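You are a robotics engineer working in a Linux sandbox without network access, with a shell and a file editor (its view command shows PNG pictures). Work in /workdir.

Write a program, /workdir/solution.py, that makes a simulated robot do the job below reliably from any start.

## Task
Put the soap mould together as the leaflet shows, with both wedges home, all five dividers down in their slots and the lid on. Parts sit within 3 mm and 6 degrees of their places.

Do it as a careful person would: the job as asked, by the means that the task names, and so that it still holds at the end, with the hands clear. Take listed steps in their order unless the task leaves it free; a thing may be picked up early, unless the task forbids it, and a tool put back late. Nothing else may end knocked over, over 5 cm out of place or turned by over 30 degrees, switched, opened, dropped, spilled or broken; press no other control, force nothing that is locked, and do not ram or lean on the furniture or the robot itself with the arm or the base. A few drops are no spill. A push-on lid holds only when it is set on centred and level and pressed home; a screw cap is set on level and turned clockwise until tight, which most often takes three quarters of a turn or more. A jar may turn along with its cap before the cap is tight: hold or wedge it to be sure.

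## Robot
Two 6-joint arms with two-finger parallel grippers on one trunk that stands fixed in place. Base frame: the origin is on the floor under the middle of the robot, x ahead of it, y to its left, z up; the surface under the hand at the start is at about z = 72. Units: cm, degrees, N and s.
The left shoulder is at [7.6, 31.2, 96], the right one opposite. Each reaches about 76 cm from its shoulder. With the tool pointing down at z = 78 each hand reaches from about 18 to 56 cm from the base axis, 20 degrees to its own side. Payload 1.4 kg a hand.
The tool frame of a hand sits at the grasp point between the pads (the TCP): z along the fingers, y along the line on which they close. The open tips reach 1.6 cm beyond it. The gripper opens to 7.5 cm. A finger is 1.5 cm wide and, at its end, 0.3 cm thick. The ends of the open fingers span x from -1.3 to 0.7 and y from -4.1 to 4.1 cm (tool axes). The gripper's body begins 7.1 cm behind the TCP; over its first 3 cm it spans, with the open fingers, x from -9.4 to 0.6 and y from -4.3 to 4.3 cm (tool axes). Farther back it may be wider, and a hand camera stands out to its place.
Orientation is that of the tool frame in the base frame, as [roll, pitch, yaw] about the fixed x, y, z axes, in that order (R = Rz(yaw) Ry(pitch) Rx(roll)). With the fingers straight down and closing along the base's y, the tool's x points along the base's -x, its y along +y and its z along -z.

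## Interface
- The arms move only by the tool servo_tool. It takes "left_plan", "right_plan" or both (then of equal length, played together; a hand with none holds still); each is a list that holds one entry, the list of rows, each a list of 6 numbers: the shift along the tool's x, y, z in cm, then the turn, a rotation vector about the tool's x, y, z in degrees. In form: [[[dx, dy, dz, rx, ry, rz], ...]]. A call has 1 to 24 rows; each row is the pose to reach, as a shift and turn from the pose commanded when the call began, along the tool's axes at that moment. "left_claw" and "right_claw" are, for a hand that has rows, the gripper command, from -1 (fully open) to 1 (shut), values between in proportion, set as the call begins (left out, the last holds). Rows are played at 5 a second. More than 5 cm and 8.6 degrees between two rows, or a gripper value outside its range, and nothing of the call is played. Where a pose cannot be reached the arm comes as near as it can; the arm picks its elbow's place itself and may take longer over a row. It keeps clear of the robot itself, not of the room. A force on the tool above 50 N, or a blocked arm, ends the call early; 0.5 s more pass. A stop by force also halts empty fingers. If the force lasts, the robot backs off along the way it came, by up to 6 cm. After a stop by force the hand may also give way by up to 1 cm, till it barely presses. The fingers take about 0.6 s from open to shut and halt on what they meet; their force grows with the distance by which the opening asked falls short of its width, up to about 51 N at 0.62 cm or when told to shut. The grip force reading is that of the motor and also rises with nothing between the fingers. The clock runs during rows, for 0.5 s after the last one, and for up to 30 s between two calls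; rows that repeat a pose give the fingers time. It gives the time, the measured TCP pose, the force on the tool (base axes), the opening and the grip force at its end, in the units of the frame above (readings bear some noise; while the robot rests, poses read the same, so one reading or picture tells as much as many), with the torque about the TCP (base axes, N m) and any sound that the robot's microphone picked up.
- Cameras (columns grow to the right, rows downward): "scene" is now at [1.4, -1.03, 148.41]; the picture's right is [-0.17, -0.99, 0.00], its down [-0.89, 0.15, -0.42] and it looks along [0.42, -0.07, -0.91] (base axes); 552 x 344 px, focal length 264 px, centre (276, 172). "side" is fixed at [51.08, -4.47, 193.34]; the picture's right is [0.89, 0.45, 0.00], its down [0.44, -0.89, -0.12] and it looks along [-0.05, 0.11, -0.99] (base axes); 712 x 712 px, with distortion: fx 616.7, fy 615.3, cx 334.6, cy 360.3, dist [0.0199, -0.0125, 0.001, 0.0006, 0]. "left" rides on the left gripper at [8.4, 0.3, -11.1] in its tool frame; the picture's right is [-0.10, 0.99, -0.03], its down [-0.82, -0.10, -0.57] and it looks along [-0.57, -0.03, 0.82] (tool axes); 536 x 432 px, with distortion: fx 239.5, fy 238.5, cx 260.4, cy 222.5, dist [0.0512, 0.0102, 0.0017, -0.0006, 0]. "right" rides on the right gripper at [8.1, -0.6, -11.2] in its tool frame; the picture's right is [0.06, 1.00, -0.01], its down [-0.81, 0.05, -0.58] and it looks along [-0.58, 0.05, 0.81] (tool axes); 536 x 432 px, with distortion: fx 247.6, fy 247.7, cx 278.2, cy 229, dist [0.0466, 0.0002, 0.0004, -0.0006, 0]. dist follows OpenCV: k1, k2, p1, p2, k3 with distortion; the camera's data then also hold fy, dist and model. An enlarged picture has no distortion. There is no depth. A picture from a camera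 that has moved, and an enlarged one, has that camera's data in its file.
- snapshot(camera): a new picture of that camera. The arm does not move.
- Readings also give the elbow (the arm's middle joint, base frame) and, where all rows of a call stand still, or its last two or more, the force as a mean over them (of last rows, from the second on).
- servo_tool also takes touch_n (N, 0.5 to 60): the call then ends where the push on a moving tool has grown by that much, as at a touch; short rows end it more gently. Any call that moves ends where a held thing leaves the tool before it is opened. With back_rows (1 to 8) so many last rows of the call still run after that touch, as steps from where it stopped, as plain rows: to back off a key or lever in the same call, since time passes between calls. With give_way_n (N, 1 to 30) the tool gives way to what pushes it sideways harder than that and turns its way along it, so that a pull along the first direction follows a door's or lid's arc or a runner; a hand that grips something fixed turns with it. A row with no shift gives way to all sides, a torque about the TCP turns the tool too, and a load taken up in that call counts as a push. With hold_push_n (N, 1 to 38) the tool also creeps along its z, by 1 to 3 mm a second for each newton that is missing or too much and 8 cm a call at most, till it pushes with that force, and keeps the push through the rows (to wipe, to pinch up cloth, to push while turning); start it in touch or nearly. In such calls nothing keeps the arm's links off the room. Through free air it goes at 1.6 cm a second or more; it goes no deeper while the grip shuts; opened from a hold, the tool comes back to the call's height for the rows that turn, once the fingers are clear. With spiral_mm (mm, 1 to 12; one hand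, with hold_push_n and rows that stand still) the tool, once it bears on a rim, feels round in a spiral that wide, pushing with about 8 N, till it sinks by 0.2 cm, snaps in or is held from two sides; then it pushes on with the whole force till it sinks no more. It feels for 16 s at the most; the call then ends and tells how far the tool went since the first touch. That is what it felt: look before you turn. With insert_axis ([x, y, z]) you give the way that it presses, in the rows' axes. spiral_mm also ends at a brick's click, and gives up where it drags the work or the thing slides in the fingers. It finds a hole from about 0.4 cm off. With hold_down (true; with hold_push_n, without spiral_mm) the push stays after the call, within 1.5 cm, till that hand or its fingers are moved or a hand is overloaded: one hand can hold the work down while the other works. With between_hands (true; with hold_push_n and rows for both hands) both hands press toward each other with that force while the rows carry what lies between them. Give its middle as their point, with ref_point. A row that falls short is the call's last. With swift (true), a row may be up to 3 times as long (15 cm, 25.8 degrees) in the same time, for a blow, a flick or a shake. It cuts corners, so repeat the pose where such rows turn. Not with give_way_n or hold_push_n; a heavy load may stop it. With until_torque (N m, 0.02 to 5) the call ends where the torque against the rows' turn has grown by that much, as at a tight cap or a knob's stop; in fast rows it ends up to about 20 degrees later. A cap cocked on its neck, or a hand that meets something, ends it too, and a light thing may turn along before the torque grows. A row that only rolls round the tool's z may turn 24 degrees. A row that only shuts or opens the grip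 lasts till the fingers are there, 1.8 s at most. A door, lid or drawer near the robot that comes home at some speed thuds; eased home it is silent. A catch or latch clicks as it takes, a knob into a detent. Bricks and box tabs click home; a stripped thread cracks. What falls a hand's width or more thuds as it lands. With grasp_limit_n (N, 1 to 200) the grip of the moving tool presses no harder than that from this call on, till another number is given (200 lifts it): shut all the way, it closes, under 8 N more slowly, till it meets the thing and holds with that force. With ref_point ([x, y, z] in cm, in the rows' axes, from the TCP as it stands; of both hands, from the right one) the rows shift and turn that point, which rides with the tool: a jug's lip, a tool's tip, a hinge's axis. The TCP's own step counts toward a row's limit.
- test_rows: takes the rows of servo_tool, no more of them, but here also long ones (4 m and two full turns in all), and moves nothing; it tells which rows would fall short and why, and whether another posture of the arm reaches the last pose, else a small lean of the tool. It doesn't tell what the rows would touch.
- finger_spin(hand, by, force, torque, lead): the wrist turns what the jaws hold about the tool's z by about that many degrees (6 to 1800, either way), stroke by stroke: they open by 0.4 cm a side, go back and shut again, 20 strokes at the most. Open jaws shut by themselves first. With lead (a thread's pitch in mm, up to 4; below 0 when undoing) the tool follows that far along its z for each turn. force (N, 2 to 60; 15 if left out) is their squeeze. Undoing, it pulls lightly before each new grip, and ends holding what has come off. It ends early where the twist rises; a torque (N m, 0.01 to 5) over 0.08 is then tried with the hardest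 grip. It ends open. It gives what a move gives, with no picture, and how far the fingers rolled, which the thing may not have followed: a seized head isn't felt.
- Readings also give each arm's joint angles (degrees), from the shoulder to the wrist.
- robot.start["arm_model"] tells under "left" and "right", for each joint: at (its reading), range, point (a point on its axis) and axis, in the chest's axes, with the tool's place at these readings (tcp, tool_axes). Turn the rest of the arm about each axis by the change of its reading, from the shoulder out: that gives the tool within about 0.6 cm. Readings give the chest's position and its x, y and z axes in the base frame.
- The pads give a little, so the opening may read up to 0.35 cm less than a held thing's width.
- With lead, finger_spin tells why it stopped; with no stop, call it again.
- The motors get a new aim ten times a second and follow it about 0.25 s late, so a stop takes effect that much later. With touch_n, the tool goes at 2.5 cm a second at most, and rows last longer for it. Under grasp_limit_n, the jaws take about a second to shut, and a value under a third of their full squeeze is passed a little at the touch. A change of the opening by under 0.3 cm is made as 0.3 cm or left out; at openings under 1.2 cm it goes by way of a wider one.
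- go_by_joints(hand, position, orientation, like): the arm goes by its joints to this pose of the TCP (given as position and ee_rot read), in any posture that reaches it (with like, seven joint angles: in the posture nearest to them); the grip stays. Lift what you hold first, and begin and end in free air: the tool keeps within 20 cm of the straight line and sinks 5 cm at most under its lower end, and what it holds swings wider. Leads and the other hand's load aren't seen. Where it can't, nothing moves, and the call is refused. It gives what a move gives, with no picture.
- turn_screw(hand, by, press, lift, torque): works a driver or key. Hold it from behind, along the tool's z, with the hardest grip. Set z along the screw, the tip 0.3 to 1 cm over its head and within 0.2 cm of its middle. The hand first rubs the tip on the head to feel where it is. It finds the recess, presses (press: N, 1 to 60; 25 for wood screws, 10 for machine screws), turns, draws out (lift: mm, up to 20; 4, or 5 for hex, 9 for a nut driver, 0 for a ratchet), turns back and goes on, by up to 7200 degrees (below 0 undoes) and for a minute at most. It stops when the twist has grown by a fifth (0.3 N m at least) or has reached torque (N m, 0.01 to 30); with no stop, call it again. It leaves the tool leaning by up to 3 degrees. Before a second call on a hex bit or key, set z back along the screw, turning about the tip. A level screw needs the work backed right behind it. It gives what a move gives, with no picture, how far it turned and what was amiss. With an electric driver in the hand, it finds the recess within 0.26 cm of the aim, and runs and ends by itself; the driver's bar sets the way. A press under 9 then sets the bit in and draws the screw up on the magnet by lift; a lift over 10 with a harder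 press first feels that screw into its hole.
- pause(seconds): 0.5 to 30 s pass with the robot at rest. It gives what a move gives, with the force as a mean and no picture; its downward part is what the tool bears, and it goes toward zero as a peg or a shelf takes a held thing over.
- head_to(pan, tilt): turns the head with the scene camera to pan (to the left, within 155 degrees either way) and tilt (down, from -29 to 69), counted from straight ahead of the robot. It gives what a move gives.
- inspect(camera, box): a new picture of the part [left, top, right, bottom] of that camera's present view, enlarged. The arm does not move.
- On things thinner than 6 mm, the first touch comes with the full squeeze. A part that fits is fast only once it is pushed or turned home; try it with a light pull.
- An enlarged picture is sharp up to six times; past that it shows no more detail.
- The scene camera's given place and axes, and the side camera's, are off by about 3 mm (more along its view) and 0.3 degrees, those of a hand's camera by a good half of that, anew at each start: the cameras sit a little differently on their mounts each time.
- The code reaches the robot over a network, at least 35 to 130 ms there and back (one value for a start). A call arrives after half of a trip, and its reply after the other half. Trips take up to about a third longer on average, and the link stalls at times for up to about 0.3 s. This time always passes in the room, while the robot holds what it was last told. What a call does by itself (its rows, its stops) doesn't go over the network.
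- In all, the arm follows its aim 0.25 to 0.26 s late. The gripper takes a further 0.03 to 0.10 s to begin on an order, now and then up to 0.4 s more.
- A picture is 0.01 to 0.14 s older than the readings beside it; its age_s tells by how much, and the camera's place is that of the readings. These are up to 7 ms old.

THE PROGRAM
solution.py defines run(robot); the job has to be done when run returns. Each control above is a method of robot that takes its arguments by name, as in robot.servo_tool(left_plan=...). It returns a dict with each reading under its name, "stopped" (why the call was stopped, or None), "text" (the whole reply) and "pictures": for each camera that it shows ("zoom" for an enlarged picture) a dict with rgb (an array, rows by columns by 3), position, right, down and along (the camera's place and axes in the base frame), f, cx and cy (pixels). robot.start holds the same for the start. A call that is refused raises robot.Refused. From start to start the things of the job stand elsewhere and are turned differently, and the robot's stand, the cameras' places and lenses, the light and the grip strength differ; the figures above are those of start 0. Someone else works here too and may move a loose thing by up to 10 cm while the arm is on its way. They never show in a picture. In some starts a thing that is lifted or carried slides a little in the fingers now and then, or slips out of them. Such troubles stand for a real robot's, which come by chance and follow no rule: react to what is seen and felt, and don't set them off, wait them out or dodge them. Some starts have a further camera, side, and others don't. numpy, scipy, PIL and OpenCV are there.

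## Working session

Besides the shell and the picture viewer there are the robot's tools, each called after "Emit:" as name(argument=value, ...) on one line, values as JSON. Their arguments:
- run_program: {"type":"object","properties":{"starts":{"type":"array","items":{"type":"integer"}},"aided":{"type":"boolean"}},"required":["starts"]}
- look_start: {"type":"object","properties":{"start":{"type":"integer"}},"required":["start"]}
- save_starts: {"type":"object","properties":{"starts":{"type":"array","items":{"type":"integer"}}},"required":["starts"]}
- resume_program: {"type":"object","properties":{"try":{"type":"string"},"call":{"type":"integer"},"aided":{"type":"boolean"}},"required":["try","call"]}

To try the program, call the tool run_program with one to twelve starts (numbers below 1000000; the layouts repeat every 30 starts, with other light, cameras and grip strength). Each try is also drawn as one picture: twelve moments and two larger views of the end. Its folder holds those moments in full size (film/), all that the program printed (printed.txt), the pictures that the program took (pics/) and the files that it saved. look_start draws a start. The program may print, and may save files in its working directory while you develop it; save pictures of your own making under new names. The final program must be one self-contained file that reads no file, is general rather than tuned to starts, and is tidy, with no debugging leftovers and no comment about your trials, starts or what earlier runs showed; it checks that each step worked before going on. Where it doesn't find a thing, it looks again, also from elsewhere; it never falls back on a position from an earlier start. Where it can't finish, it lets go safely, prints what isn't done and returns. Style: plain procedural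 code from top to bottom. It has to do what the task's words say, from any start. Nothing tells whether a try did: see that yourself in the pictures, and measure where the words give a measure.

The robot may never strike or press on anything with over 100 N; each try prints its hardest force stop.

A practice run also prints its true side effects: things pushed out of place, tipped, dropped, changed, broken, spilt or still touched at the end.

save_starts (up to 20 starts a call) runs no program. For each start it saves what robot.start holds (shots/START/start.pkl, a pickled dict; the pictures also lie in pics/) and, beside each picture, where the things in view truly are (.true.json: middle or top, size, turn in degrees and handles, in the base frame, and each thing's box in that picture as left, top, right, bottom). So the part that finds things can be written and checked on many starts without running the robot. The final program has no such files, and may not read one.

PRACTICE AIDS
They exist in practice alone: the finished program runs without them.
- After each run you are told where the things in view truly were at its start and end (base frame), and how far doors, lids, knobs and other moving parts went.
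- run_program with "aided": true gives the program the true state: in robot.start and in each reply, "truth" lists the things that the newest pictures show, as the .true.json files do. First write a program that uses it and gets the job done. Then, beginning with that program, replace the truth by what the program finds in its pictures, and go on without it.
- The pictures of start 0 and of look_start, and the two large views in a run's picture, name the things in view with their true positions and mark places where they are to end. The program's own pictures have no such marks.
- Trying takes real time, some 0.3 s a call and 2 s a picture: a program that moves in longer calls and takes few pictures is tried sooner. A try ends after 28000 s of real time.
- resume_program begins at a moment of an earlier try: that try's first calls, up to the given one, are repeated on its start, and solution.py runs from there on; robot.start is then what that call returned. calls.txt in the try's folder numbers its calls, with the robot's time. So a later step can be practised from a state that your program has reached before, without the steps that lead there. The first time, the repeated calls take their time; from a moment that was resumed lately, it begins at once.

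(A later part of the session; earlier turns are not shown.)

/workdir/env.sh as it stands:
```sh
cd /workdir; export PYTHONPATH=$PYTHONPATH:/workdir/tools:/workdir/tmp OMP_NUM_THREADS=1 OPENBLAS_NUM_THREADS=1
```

```bash
. /workdir/env.sh; cd /workdir; cat src/p9a_planning.py src/p9b_handling.py src/p9c_job.py
```

```text
# ---------------------------------------------------------------- planning

SYMMETRIES = {"side": [0 * X, Y], "end board": [0 * X, X, Y, Z], "divider": [0 * X, X, Y, Z], "wedge": [0 * X], "lid": [0 * X, Z]}
PINCH_DEPTH = 1.3
REGRASP_COST = 12


def station(kind, frame, way, in_mould=False):
    """Somewhere to put a part. way lists its shifts along its own y and upward: high above, at the rim, and further in."""
    return Record(kind=kind, pose=frame, way=np.array(way) * job.scale[1:], in_mould=in_mould)


def places():
    """The places in the mould, in the leaflet's order."""
    into_groove = [(0.6, 4.2), (0, 1.6), (-0.08, 0)]
    into_slots = [(0, 6.3), (0, 5.45), (0, 4.2), (0, 2.2), (0, 0)]
    into_pocket = [(-0.7, 7.2), (-0.2, 3.5), (-0.2, 2.1), (0, 0)]
    rows = [("side", (0, y, 4.523), yaw, into_groove) for y, yaw in ((4.56, 180), (-4.535, 0))]
    rows += [("end board", (x, 0.012, 5.106), 90, into_slots) for x in span(8.847)]
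    rows += [("wedge", (x, -6.52, 3.7), 0, into_pocket) for x in span(6.288)]
    rows += [("divider", (2.794 * i, 0.012, 5.106), 90, into_slots) for i in range(-2, 3)]
    rows += [("lid", (0, 0.012, WALL_TOP - SKIRT), 0, [(0, 2.2), (0, 1.1), (0, 0)])]
    return [station(kind, pose(job.scale * centre, yaw * Z), way, True) for kind, centre, yaw, way in rows]


def between_sides(place):
    """The place of a plate, moved to where the slots of the two sides have come to lie."""
    sides = [part for part in job.parts if part.kind == "side" and part.place is not None]
    if place.kind not in ("end board", "divider") or len(sides) < 2:
        return place.pose
    near, far = np.clip([side.pose[0, 3] for side in sorted(sides, key=lambda side: side.pose[1, 3])], -0.1, 0.1)
    return twist([(near + far) / 2, 0, 0, 0, 0, np.degrees((near - far) / 8.3)], place.pose[:3, 3]) @ place.pose


def variants(kind, frame):
    return frame @ pose(turn=180 * np.array(SYMMETRIES[kind]))


def pinches(kind):
    """Where a part can be pinched: point, closing axis, width and cost."""
    if kind == "lid":
        return [((0, 0, 2.7), turned(Z, yaw)[:3, 0], 2.7, 0) for yaw in range(0, 180, 15)]
    if kind == "wedge":
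        return ([((0, y, z), X, 2.28, 3 * (z - 1.55)) for y in (-0.5, 0, 0.5) for z in (1.55, 1.75, 1.95)]
                + [((x, 0, z), Y, 2.56, 3 * (z - 1.55) + abs(x)) for x in (-0.5, 0, 0.5) for z in (1.55, 1.75, 1.95)]
                + [((x, 0.9, 0), Z, 4.52, 3) for x in span(0.4)] + [((x, -0.6, 1.55), Z, 1.43, 3) for x in span(0.4)]
                + [((x, 0.81, -0.1), Y, 0.94, 3) for x in span(0.4)] + [((0, 0.8, z), X, 2.28, 1) for z in (-1, 0.3)])
    half, width, spots = {"side": (3.083, 1.344, (-7, -4.2, -1.4, 1.4, 4.2, 7)), "end board": (2.52, 1.152, (-1.5, 0, 1.5)),
                          "divider": (2.52, 0.28, (-1.5, 0, 1.5))}[kind]
    return [((x, 0, z), Y, width, 1.2 * abs(x) / max(spots)) for x in spots for z in span(half - PINCH_DEPTH)]


def grasp_set(kind):
    """Tool poses in the part's frame, with their widths and costs."""
    tools, widths, costs = [], [], []
    shape = job.shapes[kind]
    for point, axis, width, cost in pinches(kind):
        width *= norm(axis * job.scale)
        onto_axis = turned(unit(np.cross(Y, axis)), np.degrees(np.arccos(np.clip(axis[1], -1, 1))))
        around = pose(job.scale * point) @ onto_axis @ turned(Y, np.arange(0, 360, 7.5))
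        around = np.concatenate([around, around @ turned(Z, 180)]) @ pose(-Z)
        around = around[~inside(shape.planes, moved(around, hand_points(width + 0.6)[::2]), 0.1).any(1)]
        tools.extend(around)
        widths += [width] * len(around)
        costs += [cost] * len(around)
    return Record(tools=np.array(tools), widths=np.array(widths), costs=np.array(costs))


def room_around(part):
    """The heights of all but this part, and the distance to it from the points of a grid."""
    heights = height_map(scenery(part))
    level = np.array([cv2.distanceTransform(np.uint8(heights < z), cv2.DIST_L2, 3) for z in np.arange(-0.05, 12, CELL)])
    level = np.minimum(level, 9) ** 2
    squares = level.copy()
    for k in range(1, 9):
        np.minimum(squares[k:], level[:-k] + k * k, out=squares[k:])
    return Record(distance=np.sqrt(squares) * CELL, nearby=ndimage.maximum_filter(np.where(heights < TALL_THINGS, heights, 0), 23))


def clearance(room, points):
    level = np.clip(points[..., 2] / CELL + 0.5, 0, len(room.distance) - 1).astype(int)
    return room.distance[(level, *cells(points))]


def lift_out(kind, frames, room):
    """How far a part has to rise from these poses to be above what stands near."""
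    points = moved(frames, job.shapes[kind].rim[:120])
    return np.maximum((room.nearby[cells(points)] - points[..., 2]).max(-1) + 1.2, 4)


def grasp_costs(kind, frames, room):
    """For each pose, hand and grasp: the cost; and for each pose and grasp: the room beside the fingers."""
    grasps = job.grasps[kind]
    upward = np.einsum("pi,gij->pgj", frames[:, 2, :3], grasps.tools[:, :3, :3])
    at, by = np.nonzero((upward[..., 2] < -0.25) & (np.abs(upward[..., 1]) < 0.75))
    tools = frames[at] @ grasps.tools[by]
    shut, apart = hand_points(0), hand_points(1) - hand_points(0)
    from_tip = norm(shut - 1.6 * Z, axis=1)
    chosen = np.random.default_rng(0).random(len(shut)) < 0.08 + np.exp(-from_tip / 1.5)
    gap = np.full(len(tools), 9.0)
    for point, spread, distance in zip(shut[chosen], apart[chosen], from_tip[chosen]):
        local = point + spread * (grasps.widths[by, None] + 0.5)
        gap = np.minimum(gap, clearance(room, np.einsum("nij,nj->ni", tools[:, :3, :3], local) + tools[:, :3, 3]) - 0.04 * distance)
    cost = grasps.costs[by] + np.where(gap > 0.05, 5 * np.exp(-gap / 0.25), np.inf) + 2 * (1 + tools[:, 2, 2])
    above = raised(tools, lift_out(kind, frames, room)[at, None] + 0.5)
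    costs, gaps = np.full((len(frames), 2, len(grasps.tools)), np.inf), np.zeros(upward.shape[:2])
    gaps[at, by] = gap
    for hand, arm in enumerate(job.arms.values()):
        costs[at, hand, by] = cost + np.maximum(effort(arm, tools), effort(arm, above))
    return costs, gaps


def leaned(frame, angle, height):
    """An upright side, turned about a line along it at this height above its middle."""
    return twist([0, 0, 0, *frame[:3, 0] * angle], frame[:3, 3] + height * job.scale[2] * Z) @ frame


def leaning_costs(kind, frames, room):
    """Like grasp_costs, but the hand may lean across a side that it can't reach otherwise; also gives that lean."""
    angles = np.arange(-42, 43, 6) if kind == "side" else np.zeros(1)
    costs, gaps = grasp_costs(kind, np.array([leaned(f, a, 3.083 - PINCH_DEPTH) for a in angles for f in frames]), room)
    costs = costs.reshape(len(angles), len(frames), 2, -1) + (np.abs(angles) / 5 + (angles != 0))[:, None, None, None]
    return costs.min(0), np.split(gaps, len(angles))[len(angles) // 2], angles[costs.argmin(0)]


def rest_stations(kind, room):
    """Where a part can be put down to be taken anew."""
    spots = grid((-9, -3, 3, 9), (-13, -17), [0], np.arange(0, 360, 20))
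    frames = (pose(spots[:, :3], spots[:, 3:] * Z)[:, None] @ rests(kind)[:None if kind == "wedge" else 1]).reshape(-1, 4, 4)
    free = room.nearby[cells(moved(frames, job.shapes[kind].rim[:120]))].max(1) < 0.2
    stations = [station(kind, frame, [(0, 1.8), (0, 0.6), (0, 0.15)]) for frame in job.rng.permutation(frames[free])[:250]]
    if kind == "wedge":
        for holder in np.array(WEDGE_HOLDERS):
            if clearance(room, job.scale * (holder + 4 * Z)) > 0.5:
                stations.append(station(kind, pose(job.scale * (holder + (0, -0.81, 2.26))), [(-0.1, 4.3), (-0.1, 3.4), (-0.1, 2.1), (0, 0.2)]))
    return stations


def plan(part, place):
    """The next move on the cheapest way of the part to its place, or None."""
    kind, room = part.kind, room_around(part)
    picking, gaps, pick_leans = (values[0] for values in leaning_costs(kind, part.pose[None], room))
    stations = [Record(kind=kind, pose=frame, way=place.way, in_mould=True) for frame in variants(kind, between_sides(place))]
    ends = len(stations)
    for direct in (True, False):
        if not direct:
            stations += rest_stations(kind, room)
        costs, _, leans = leaning_costs(kind, np.array([s.pose for s in stations]), room)
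        to_go = np.where(np.arange(len(stations)) < ends, 0, np.inf)
        for _ in range(2):
            to_go[ends:] = REGRASP_COST + (costs + (costs + to_go[:, None, None]).min(0)).min((1, 2))[ends:]
        total = picking + costs + to_go[:, None, None]
        if total.min() < REGRASP_COST + 6:
            break
    if not np.isfinite(total.min()):
        return None
    to, hand, by = np.unravel_index(total.argmin(), total.shape)
    return Record(part=part, arm=list(job.arms.values())[hand], grasp=job.grasps[kind].tools[by], width=job.grasps[kind].widths[by],
                  slack=0.5 + min(gaps[by] * 1.2, 0.9), lift=lift_out(kind, part.pose, room), pick_lean=pick_leans[hand, by],
                  put_lean=leans[to, hand, by], station=stations[to], cost=total.min())


# ---------------------------------------------------------------- keeping track of the parts

def look(camera, target, radius, part=None):
    """A list with a located view of target, or an empty one."""
    view = photograph(camera, target, radius)
    if view is None or not (locate(view, target, 0.45, 0.6, part) or locate(view, target, 1.1, 1.5, part)):
        return []
    learn_from(view, target)
    return [view]


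def look_at(part, *cameras):
    radius = 14 if part.kind in ("side", "lid") else 11
    return [view for camera in cameras for view in look(camera, part.pose[:3, 3] - Z, radius, part)]


def track(part, views):
    """Update the pose of a part that is about where it was; tells whether the views show it."""
    if not views:
        return False
    best = refit(part, views, 0.2, 2)
    if best.quality < 0.6:
        frames = twist(job.rng.normal(size=(4000, 6)) * np.repeat([0.7, 9], 3), part.pose[:3, 3]) @ part.pose
        frames = rough_search(job.shapes[part.kind], [clues(view, part.kind, part) for view in views], frames, False)
        fits = [refit(part, views, 0.15, 2, frame) for frame in frames]
        best = max([best] + [fit for fit in fits if fit.quality > best.quality + 0.05], key=lambda fit: fit.quality)
    if best.quality > 0.45:
        part.pose, part.quality = best.pose, best.quality
    return best.quality > 0.45


def displacement(kind, a, b):
    """How far the part's edges lie apart between two poses at the most."""
    rim = job.shapes[kind].rim[:60]
    return norm(moved(a, rim) - moved(b, rim), axis=-1).max(-1)


def search(kind, centre):
    """Find a lost part: near where it was, then all over the board."""
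    for arm in job.arms.values():
        park(arm)
    for target, radius in ((centre * [1, 1, 0] + 2 * Z, 14), *((np.array([x, -6.0, 2]), 20) for x in (0, -25, 25))):
        views = [view for camera in ("scene", *job.arms) for view in look(camera, target, radius + 3)]
        arm = job.arms["left" if moved(mould_frame(job.model), target)[0, 1] > 0 else "right"]
        for direction in ((-0.5, -0.4, 1), (0.5, -0.4, 1)):
            travel(arm, viewpoint(arm, target, direction, 28, 13), OPEN)
            views += look(arm.name, target, radius + 3)
        park(arm)
        if hunt(kind, views, target, radius) is not None:
            return True
    return False


# ---------------------------------------------------------------- picking and putting

def other_arm(arm):
    return job.arms["left" if arm.name == "right" else "right"]


def grip(arm, opening, force=200):
    return play(arm, [arm.command - arm.sag] * 2, opening, grasp_limit_n=force)


def line_up(arm, part, goal, tolerance, known=False):
    """Hover and correct by sight. goal is the pose for a held part, else the tool's offset from the part.

    The hand always comes down onto its aim, so that the joints' friction acts alike each time.
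    """
    for attempt in range(6):
        aim = goal @ inv(arm.hold) if arm.held else part.pose @ goal
        if not glide(arm, raised(aim, 1.2), aim, speed=0.7):
            return False
        arm.sag = arm.sag + 0.6 * (arm.command - arm.sag - arm.joints)
        if not observe(arm, part, known or attempt > 0):
            return False
        error = inv(goal) @ part.pose if arm.held else inv(part.pose @ goal) @ tool_now(arm)
        if (np.abs(difference(error, np.eye(4))) < tolerance * (1 + 0.15 * attempt)).all():
            break
    return True


def observe(arm, part, known=False):
    """Measure the hand and a part in or near it; for a known part the hand's own camera will do if nothing has changed."""
    if arm.held:
        part.pose = tool_now(arm) @ arm.hold
    views = look_at(part, arm.name)
    if arm.held:
        part.pose = tool_now(arm) @ arm.hold
    if known:
        fit = refit(part, views, 0.1, 0.7)
        if fit.quality > 0.45 and displacement(part.kind, fit.pose, part.pose) < 0.25:
            return True
    if not track(part, views + look_at(part, "scene", other_arm(arm).name)):
        return False
    if arm.held:
        arm.hold = inv(tool_now(arm)) @ part.pose
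    return True


def pick(move):
    """Take the part and lift it clear; tells whether the hand has it."""
    arm, part = move.arm, move.part
    tool = leaned(part.pose, move.pick_lean, 3.083 - PINCH_DEPTH) @ move.grasp
    top = moved(part.pose, job.shapes[part.kind].rim)[:, 2].max()
    hover = top + 0.8 - moved(tool, hand_points(move.width + 2))[:, 2].min()
    opening = move.width + move.slack + 2 * PINCH_DEPTH * abs(np.sin(np.radians(move.pick_lean)))
    offset, planned = inv(part.pose) @ tool, part.pose
    travel(arm, raised(tool, max(hover + 1.2, move.lift)), opening)
    if not line_up(arm, part, inv(part.pose) @ raised(tool, hover), np.array([0.2, 0.12, 0.2, 1.5, 1.5, 1.5])):
        forget(part)
        return False
    if displacement(part.kind, part.pose, planned) > 1:
        return False
    tool = part.pose @ offset
    glide(arm, raised(tool, 0.6), speed=0.7)
    tool = raised(tool, -np.clip(lag(arm), -0.5, 0.5))
    glide(arm, tool, speed=0.5)
    grip(arm, 0, 10)
    if move.pick_lean:
        tipped = leaned(part.pose, np.clip(move.pick_lean, -12, 12), -3.083)
        tool = pose((tipped @ move.grasp - part.pose @ move.grasp)[:3, 3] * [1, 1, 0]) @ tool
        glide(arm, tool, raised(tool, 2), speed=0.4)
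    grip(arm, 0)
    arm.held, arm.hold = part, inv(move.grasp)
    if abs(arm.opening + 0.15 - move.width) < 0.6 and glide(arm, raised(tool, move.lift), speed=1.0):
        part.pose = tool_now(arm) @ arm.hold
        return True
    grip(arm, opening)
    arm.held = None
    glide(arm, raised(tool, move.lift))
    return False


def lag(arm):
    return tool_now(arm)[2, 3] - arm.aim[2, 3]


def sink(arm, frame, last):
    """Lower the held part to this pose; where it hangs on a rim, sway it lightly. Tells whether it got there."""
    tool = frame @ inv(arm.hold)
    aim = raised(tool, -0.25 * last)
    if not glide(arm, aim, speed=0.45):
        return False
    for axis in np.argsort(TOLERANCES[arm.held.kind][:2]):
        height = tool_now(arm)[2, 3] - tool[2, 3]
        if height < (0.2 if last else 0.45):
            return True
        sway = np.outer([0, 0.55, -0.55, 0.35, -0.25, 0.1, 0], [*frame[:3, axis], 0, 0, 0])
        sway[:, 5] = 0, 1, 1, -1, -1, 0.5, 0
        if not glide(arm, *(twist(sway, frame[:3, 3]) @ raised(tool, height - 0.35)), aim, speed=0.3):
            return False
    return tool_now(arm)[2, 3] - tool[2, 3] < 0.45


def insert(move):
    """Lower the held part into its station, lining it up anew as long as it hangs."""
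    arm, part, station = move.arm, move.part, move.station
    tilted = leaned(station.pose, move.put_lean, -3.083)
    high, rim, *inner = [pose(shift * station.pose[:3, 1] + height * Z) @ tilted for shift, height in station.way]
    rim, inner[-1] = raised(rim, abs(move.put_lean) / 100), raised(inner[-1], min(abs(move.put_lean) / 35, 0.75))
    tolerance = np.array(TOLERANCES[part.kind]) * (1 if len(inner) > 1 or station.in_mould else 2)
    if not travel(arm, raised(high, 1.2) @ inv(arm.hold)) or not line_up(arm, part, high, np.repeat([0.45, 2.5], 3)):
        return False
    if not glide(arm, raised(high, min(rim[2, 3] + 0.8 - high[2, 3], 0)) @ inv(arm.hold)):
        return False
    for attempt in range(6):
        aside = pose(min(attempt, 3) * 0.04 * job.rng.normal(size=3) * [1, 1, 0])
        if not line_up(arm, part, aside @ rim, tolerance, attempt == 0):
            return False
        if all(sink(arm, aside @ frame, frame is inner[-1]) for frame in inner):
            if move.put_lean or not station.in_mould or (observe(arm, part) and displacement(part.kind, part.pose, station.pose) < 0.42):
                return True
        glide(arm, raised(arm.aim, (rim @ inv(arm.hold) - arm.aim)[2, 3]))
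    return False


def put(move):
    """Bring the held part to its station and let go of it; a side that went in leaning is pushed upright."""
    arm, part, station = move.arm, move.part, move.station
    inserted = insert(move)
    part.pose = tool_now(arm) @ arm.hold
    lean = abs(np.radians(move.put_lean))
    opening = move.width + 0.9 + 2 * PINCH_DEPTH * np.sin(lean)
    grip(arm, opening)
    if inserted and lean:
        part.pose = station.pose
        upright = leaned(station.pose, move.put_lean, 3.083 - PINCH_DEPTH) @ inv(arm.hold)
        push = np.sign(move.put_lean) * (opening / 2 * np.cos(lean) - 0.6 * np.sin(lean) - move.width / 2)
        glide(arm, pose(push * np.cross(Z, station.pose[:3, 0])) @ upright, upright, speed=0.3)
    arm.held = None
    glide(arm, raised(arm.aim, 5), speed=1.3)


TOLERANCES = {"side": (0.1, 0.2, 0.25, 1.5, 0.7, 0.5), "end board": (0.13, 0.08, 0.25, 1, 1, 0.7), "divider": (0.13, 0.06, 0.25, 1, 1, 0.6),
              "wedge": (0.13, 0.13, 0.25, 1.5, 1.5, 1.5), "lid": (0.1, 0.1, 0.25, 1, 0.7, 0.5)}


# ---------------------------------------------------------------- the job

def is_seated(part, place):
    return displacement(part.kind, part.pose, variants(part.kind, between_sides(place))).min() < 0.3


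def fill(place):
    """Bring a part to this place; tells whether one sits there."""
    for _ in range(8):
        loose = [part for part in job.parts if part.kind == place.kind and part.place is None]
        in_the_way = [part for part in loose if norm(part.pose[:3, 3] - place.pose[:3, 3]) < 6 and part.pose[2, 3] > 3]
        moves = [move for move in (plan(part, place) for part in in_the_way or loose) if move is not None]
        if not moves:
            return False
        move = min(moves, key=lambda move: move.cost)
        part, arm = move.part, move.arm
        park(other_arm(arm))
        if pick(move):
            put(move)
        if missing(part.kind) or not observe(arm, part):
            forget(part)
            search(part.kind, part.pose[:3, 3])
        for part in job.parts:
            if part.kind == place.kind and is_seated(part, place):
                part.place = place
                return True
    return False


def run(robot):
    start_job(robot)
    if not find_board():
        print("Not done: the work board with the mould's base wasn't found.")
        return
    find_parts(survey())
    job.grasps = {kind: grasp_set(kind) for kind in COUNTS}
    for place in places():
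        if not fill(place):
            print(f"Not done: a {place.kind} isn't in its place, nor are the parts that come after it.")
            break
    for arm in job.arms.values():
        park(arm)
```

```bash
. /workdir/env.sh; cd /workdir; cat src/p4_calibration.py src/p5_vision.py
```

```text
# ---------------------------------------------------------------- calibration
# job.model holds: the mould frame's place and yaw in the robot's frame, an error of the shapes'
# scale, the scene camera's error, and for each arm its joint offsets, joint gains and camera error.

ARM_SPREAD = [3.0] * 6 + [0.018] * 6 + [0.08] * 3 + [0.17] * 3
MODEL_SPREAD = np.array([1e3] * 4 + [0.03] + [0.3, 0.3, 0.6, 0.3, 0.3, 0.3] + 2 * ARM_SPREAD)
USUAL_JOINTS = np.array([0, 40, 65, 40, 0, 0])


def mould_frame(model):
    return pose(model[..., :3], model[..., 3:4] * Z)


def joint_errors(arm, joints, model):
    terms = model[..., arm.terms]
    return terms[..., :6] + terms[..., 6:12] * (joints - USUAL_JOINTS)


def tool_at(arm, joints, model=None):
    """Where the tool truly is when the joints read like this."""
    model = job.model if model is None else model
    return inv(mould_frame(model)) @ forward(arm, joints + joint_errors(arm, joints, model))


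def joints_for(arm, tool):
    """What the joints read when the tool truly is here."""
    true = inverse(arm, mould_frame(job.model) @ tool)
    return true - joint_errors(arm, true, job.model)


def camera_at(camera, reading, model):
    if camera == "scene":
        return inv(mould_frame(model)) @ reading @ pose(model[..., 5:8], model[..., 8:11])
    arm = job.arms[camera]
    error = model[..., arm.terms][..., 12:]
    return tool_at(arm, reading, model) @ arm.mount @ pose(error[..., :3], error[..., 3:])


def calibrate():
    """Fit job.model to all camera poses that were measured on the board."""
    for _ in range(3):
        models = job.model + np.vstack([0 * job.model, 1e-4 * np.eye(len(job.model))])[:, None]
        errors = []
        for fix in job.fixes:
            measured = pose(fix.pose[:3, 3] * models[..., 4:5]) @ fix.pose
            ahead = pose(fix.depth * Z)
            error = difference(camera_at(fix.camera, fix.reading, models) @ ahead, measured @ ahead)[:, 0]
            error /= [0.06 + 0.003 * fix.depth] * 3 + [0.25] * 3
            errors.append(error / (1 + (error[0] ** 2).sum() / 25) ** 0.25)
        errors = np.hstack(errors + [models[:, 0] / MODEL_SPREAD])
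        job.model = job.model - np.linalg.lstsq((errors[1:] - errors[0]).T / 1e-4, errors[0], rcond=None)[0]


def rescale(views, taller):
    """Give the shapes the scale that calibration found, and stretch them upward."""
    factor = 1 + job.model[4]
    job.model[4] = 0
    scale = factor * np.array([1, 1, 1 + taller])
    job.scale = job.scale * scale
    for shape in job.shapes.values():
        stretch(shape, scale)
    for item in job.fixes + job.parts + views:
        item.pose = pose(item.pose[:3, 3] * (factor - 1)) @ item.pose


def tool_now(arm):
    """arm.trim is what the hand's last picture showed beyond the calibration."""
    return arm.trim @ tool_at(arm, arm.joints)


# ---------------------------------------------------------------- pictures and edges

def given_pose(picture):
    axes = np.column_stack([picture["right"], picture["down"], picture["along"]])
    return pose(picture["position"], Rotation.from_matrix(axes).as_rotvec(degrees=True))


def project(view, points):
    local = (points - view.pose[:3, 3]) @ view.pose[:3, :3]
    return local[..., :2] / np.maximum(local[..., 2:], 1e-3) * view.f + view.centre


def in_frame(view, pixels, border=4):
    return ((pixels > border) & (pixels < view.size - 1 - border)).all(-1)


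def lookup(image, pixels):
    """Interpolated values at an (n, m, 2) array of pixels."""
    chunks = np.array_split(pixels.astype(np.float32), 1 + len(pixels) // 30000)
    return np.concatenate([cv2.remap(image, c, None, cv2.INTER_LINEAR, borderMode=cv2.BORDER_REPLICATE) for c in chunks])


def camera_now(camera):
    if camera == "scene":
        return job.head_trim @ camera_at(camera, job.head, job.model)
    arm = job.arms[camera]
    return arm.trim @ camera_at(camera, arm.joints, job.model)


def photograph(camera, target=None, radius=None):
    """An undistorted view that is filled by a ball around target; None if that is out of sight."""
    lens = job.robot.start["pictures"][camera]
    size = np.array(lens["rgb"].shape[1::-1])
    view = Record(camera=camera, target=target, pose=camera_now(camera), size=size,
                  f=lens["f"], centre=np.array([lens["cx"], lens["cy"]]))
    middle = half = size / 2
    if target is not None:
        middle = project(view, target)
        if not in_frame(view, middle):
            return None
        depth = (target - view.pose[:3, 3]) @ view.pose[:3, 2]
        half = size / 2 * np.clip(2 * view.f * radius / depth / size[1], 1 / 6, 1)
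        middle = np.clip(middle, half, size - half)
    picture = job.robot.inspect(camera=camera, box=[*map(float, middle - half), *map(float, middle + half)])["pictures"]["zoom"]
    view.f, view.centre = picture["f"], np.array([picture["cx"], picture["cy"]]) - 0.5
    view.size = np.array(picture["rgb"].shape[1::-1])
    view.image = np.log(cv2.GaussianBlur(picture["rgb"].astype(np.float32), (0, 0), 0.8) + 20)
    if camera == "scene":
        view.reading = job.head = given_pose(picture)
    else:
        arm = job.arms[camera]
        view.reading = arm.joints = inverse(arm, given_pose(picture) @ inv(arm.given_mount))
    view.pose = camera_now(camera)
    view.robot = [(shape, inv(view.pose) @ frame) for shape, frame in robot_bodies()]
    view.tints = {}
    return view


def robot_bodies():
    bodies = []
    for arm in job.arms.values():
        bodies += hand_bodies(tool_now(arm), arm.opening)
        bodies += [(shape, inv(mould_frame(job.model)) @ frame) for shape, frame in zip(job.links, link_frames(arm, arm.joints))]
    return bodies


def in_sight(view, points, bodies):
    """Indices of the points that are in the picture and hidden neither by the bodies nor by the robot."""
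    kept = np.flatnonzero(in_frame(view, project(view, points)))
    screens = [(shape, view.pose @ frame, 0.1) for shape, frame in view.robot] + [(*b, -0.004) for b in bodies]
    for shape, frame, margin in screens:
        back = inv(frame)
        local, eye = moved(back, points[kept]), (back @ view.pose)[:3, 3]
        centres = np.array([piece.mean(0) for piece in shape.pieces])
        radii = np.array([norm(piece - piece.mean(0), axis=1).max() for piece in shape.pieces]) + 0.2
        along = unit(local - eye) @ (centres - eye).T
        at_eye = shape.planes @ np.append(eye, 1) - margin
        ray, piece = np.nonzero((((centres - eye) ** 2).sum(1) - along ** 2 < radii ** 2) & (at_eye.max(1) > 1.5))
        planes = shape.planes[piece]
        start = np.einsum("nfk,nk->nf", planes[..., :3], local[ray]) + planes[..., 3] - margin
        slope = at_eye[piece] - start
        cut = -start / np.where(np.abs(slope) < 1e-9, 1e-9, slope)
        enter, leave = np.where(slope < 0, cut, 0).max(1, initial=0), np.where(slope >= 0, cut, 1).min(1, initial=1)
        kept = np.delete(kept, ray[enter < leave])
    return kept


def outline(view, bodies, others, most=900):
    """Points on the edges of the bodies that should show in the view, with the edges' directions."""
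    points, runs = [], []
    for shape, frame in bodies:
        ray = unit((inv(frame) @ view.pose)[:3, 3] - shape.rim)
        sharp = (shape.flanks[:, 0] * shape.flanks[:, 1]).sum(1) < 0.85
        contour = (shape.flanks * ray[:, None]).sum(2).prod(1) < 0
        shown = (sharp | contour) & (np.abs((unit(shape.runs) * ray).sum(1)) < 0.97)
        points.append(moved(frame, shape.rim[shown]))
        runs.append(unit(shape.runs[shown]) @ frame[:3, :3].T)
    points, runs = np.vstack(points), np.vstack(runs)
    kept = job.rng.permutation(in_sight(view, points, bodies + others))[:most]
    return points[kept], runs[kept]


def cross_sections(view, points, runs, centre, spread, least):
    """Edge strength along a line across each edge point, and how a step of the pose shifts the point on it."""
    pixels = project(view, points)
    along = unit(project(view, points + 0.01 * runs) - pixels)
    across = along[:, ::-1] * [-1, 1]
    nudges = [X, Y, Z] + [np.cross(np.radians(axis), points - centre) for axis in (X, Y, Z)] + [points * Z]
    slope = np.stack([((project(view, points + 1e-3 * n) - pixels) * across).sum(1) * 1e3 for n in nudges], 1) * spread
    reach = int(np.clip(3 * np.percentile(norm(slope, axis=1), 70), least, 48))
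    line = pixels[:, None] + np.arange(-reach - 1, reach + 2)[:, None] * across[:, None]
    logs = sum(lookup(view.image, line + k * along[:, None]) for k in (-2.25, -0.75, 0.75, 2.25)) / 4
    depth = (points - view.pose[:3, 3]) @ view.pose[:3, 2]
    return Record(slope=slope, reach=reach, noise=np.hypot(0.5, 0.015 * view.f / depth),
                  contrast=norm(logs[:, 2:] - logs[:, :-2], axis=2),
                  step=norm(np.exp(logs[:, 2:]) - np.exp(logs[:, :-2]), axis=2))


def coarse_step(sections):
    """A cross-entropy search for the step, in units of the spread, that puts most points on edges."""
    mean, root = np.zeros(7), 1.3 * np.eye(7)
    for fineness in (9, 12, 16, 22, 30, 45):
        trials = mean + job.rng.normal(size=(1200, 7)) @ root.T
        score, count = 0, 0
        for s in sections:
            strength, width = np.minimum(s.contrast[:400] / 0.25, 1), max(s.reach / fineness, 0.6)
            ridges = ndimage.gaussian_filter1d(strength, width) - 0.8 * ndimage.gaussian_filter1d(strength, 3 * width)
            ridges[:, [0, -1]] = 0
            index = np.clip(trials @ s.slope[:400].T + s.reach + 0.5, 0, 2 * s.reach).astype(int)
            score = score + ridges[np.arange(len(ridges)), index].sum(1)
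            count += len(ridges)
        best = trials[np.argsort(0.001 * (trials ** 2).sum(1) - score / count)[:40]]
        mean, root = best.mean(0), np.linalg.cholesky(1.2 * np.cov(best.T))
    return best[:8].mean(0)


def fine_step(sections, offset):
    """Least squares on the nearest edges. Gives the step and, for each view, which points found an edge."""
    step = np.zeros(7)
    for window in (3.5, 3, 2.5, 2, 2):
        matrix, vector, found = np.eye(7), -offset - step, []
        for s in sections:
            before, at, after = s.step[:, :-2], s.step[:, 1:-1], s.step[:, 2:]
            peak = (at >= before) & (at > after)
            place = np.arange(1 - s.reach, s.reach) + peak * (before - after) / np.minimum(2 * (before - 2 * at + after), -1e-6)
            miss = (place - (s.slope @ step)[:, None]) / s.noise[:, None]
            trust = peak * np.clip((s.contrast[:, 1:-1] - 0.03) / 0.17, 0, 1) * np.exp(-0.5 * (miss / window) ** 2)
            miss, trust = miss[np.arange(len(miss)), trust.argmax(1)], trust.max(1)
            slope = s.slope / s.noise[:, None]
            matrix += 0.3 * (slope.T * trust) @ slope
            vector += 0.3 * (slope.T * trust) @ miss
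            found.append((trust > 0.1) & (np.abs(miss) < 1.7))
        step += np.linalg.solve(matrix, vector)
    return step, found, np.sqrt(np.diag(inv(matrix)))


def align(views, bodies, others, centre, shift, turn, taller=1e-6):
    """The motion that lays the bodies' edges on the edges in the views.

    shift, turn and taller tell how far off the bodies may be. share is the part of the edge
    points that then lie on an edge, and doubt what remains open about shift and turn.
    """
    spread = np.concatenate([shift * np.ones(3), turn * np.ones(3), [taller]])
    total = np.zeros(7)
    seen = []
    for width in (1, 0.3, 0, 0):
        motion = twist(total * spread, centre)
        if width:
            placed = [(shape, motion @ frame) for shape, frame in bodies]
            seen = [(view, *outline(view, placed, others), motion) for view in views]
        sections = [cross_sections(view, moved(motion @ inv(then), points) * (1 + total[6] * spread[6] * Z), runs,
                                   centre, spread * (width or 1e-3), 6)
                    for view, points, runs, then in seen if len(points) > 5]
        if not sections:
            return Record(motion=np.eye(4), share=0.0, shares=[], count=0, taller=0.0, doubt=spread[:6])
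        if width:
            total += width * coarse_step(sections)
        else:
            for s in sections:
                s.slope *= 1e3
            step, found, doubt = fine_step(sections, total)
            total += step
    return Record(motion=twist(total * spread, centre), share=np.concatenate(found).mean(), shares=[f.mean() for f in found],
                  count=sum(map(len, found)), taller=total[6] * spread[6], doubt=(doubt * spread)[:6])


def locate(view, target, shift, turn, *left_out):
    """Correct the view's pose on the scenery; tells whether that worked."""
    loose = [body(part) for part in left_out if part is not None]
    expected, best = view.pose, None
    for attempt in range(12 if shift > 1 else 3):
        view.pose = twist(min(attempt, 1) * np.repeat([shift, turn], 3) * job.rng.normal(size=6), target) @ expected
        fit = align([view], scenery(*left_out), loose, target, shift, turn)
        if best is None or fit.share > best.share:
            best, found = fit, inv(fit.motion) @ view.pose
        if best.share > 0.65:
            break
    view.share, view.count, view.doubt = best.share, best.count, best.doubt
    good = best.share > 0.42 and best.count > 40
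    view.pose = found if good else expected
    return good


def learn_from(view, target):
    """Calibrate with a located view, and keep what calibration doesn't explain as the camera's trim."""
    depth = norm(target - view.pose[:3, 3])
    repeats = [fix for fix in job.fixes if fix.camera == view.camera and np.abs(fix.reading - view.reading).max() < 3]
    if not repeats and view.doubt[3:].max() < 0.2:
        job.fixes.append(Record(camera=view.camera, reading=view.reading, pose=view.pose, depth=depth))
        calibrate()
    trim = view.pose @ inv(camera_at(view.camera, view.reading, job.model))
    if view.camera == "scene":
        job.head_trim = trim
    else:
        job.arms[view.camera].trim = trim
```

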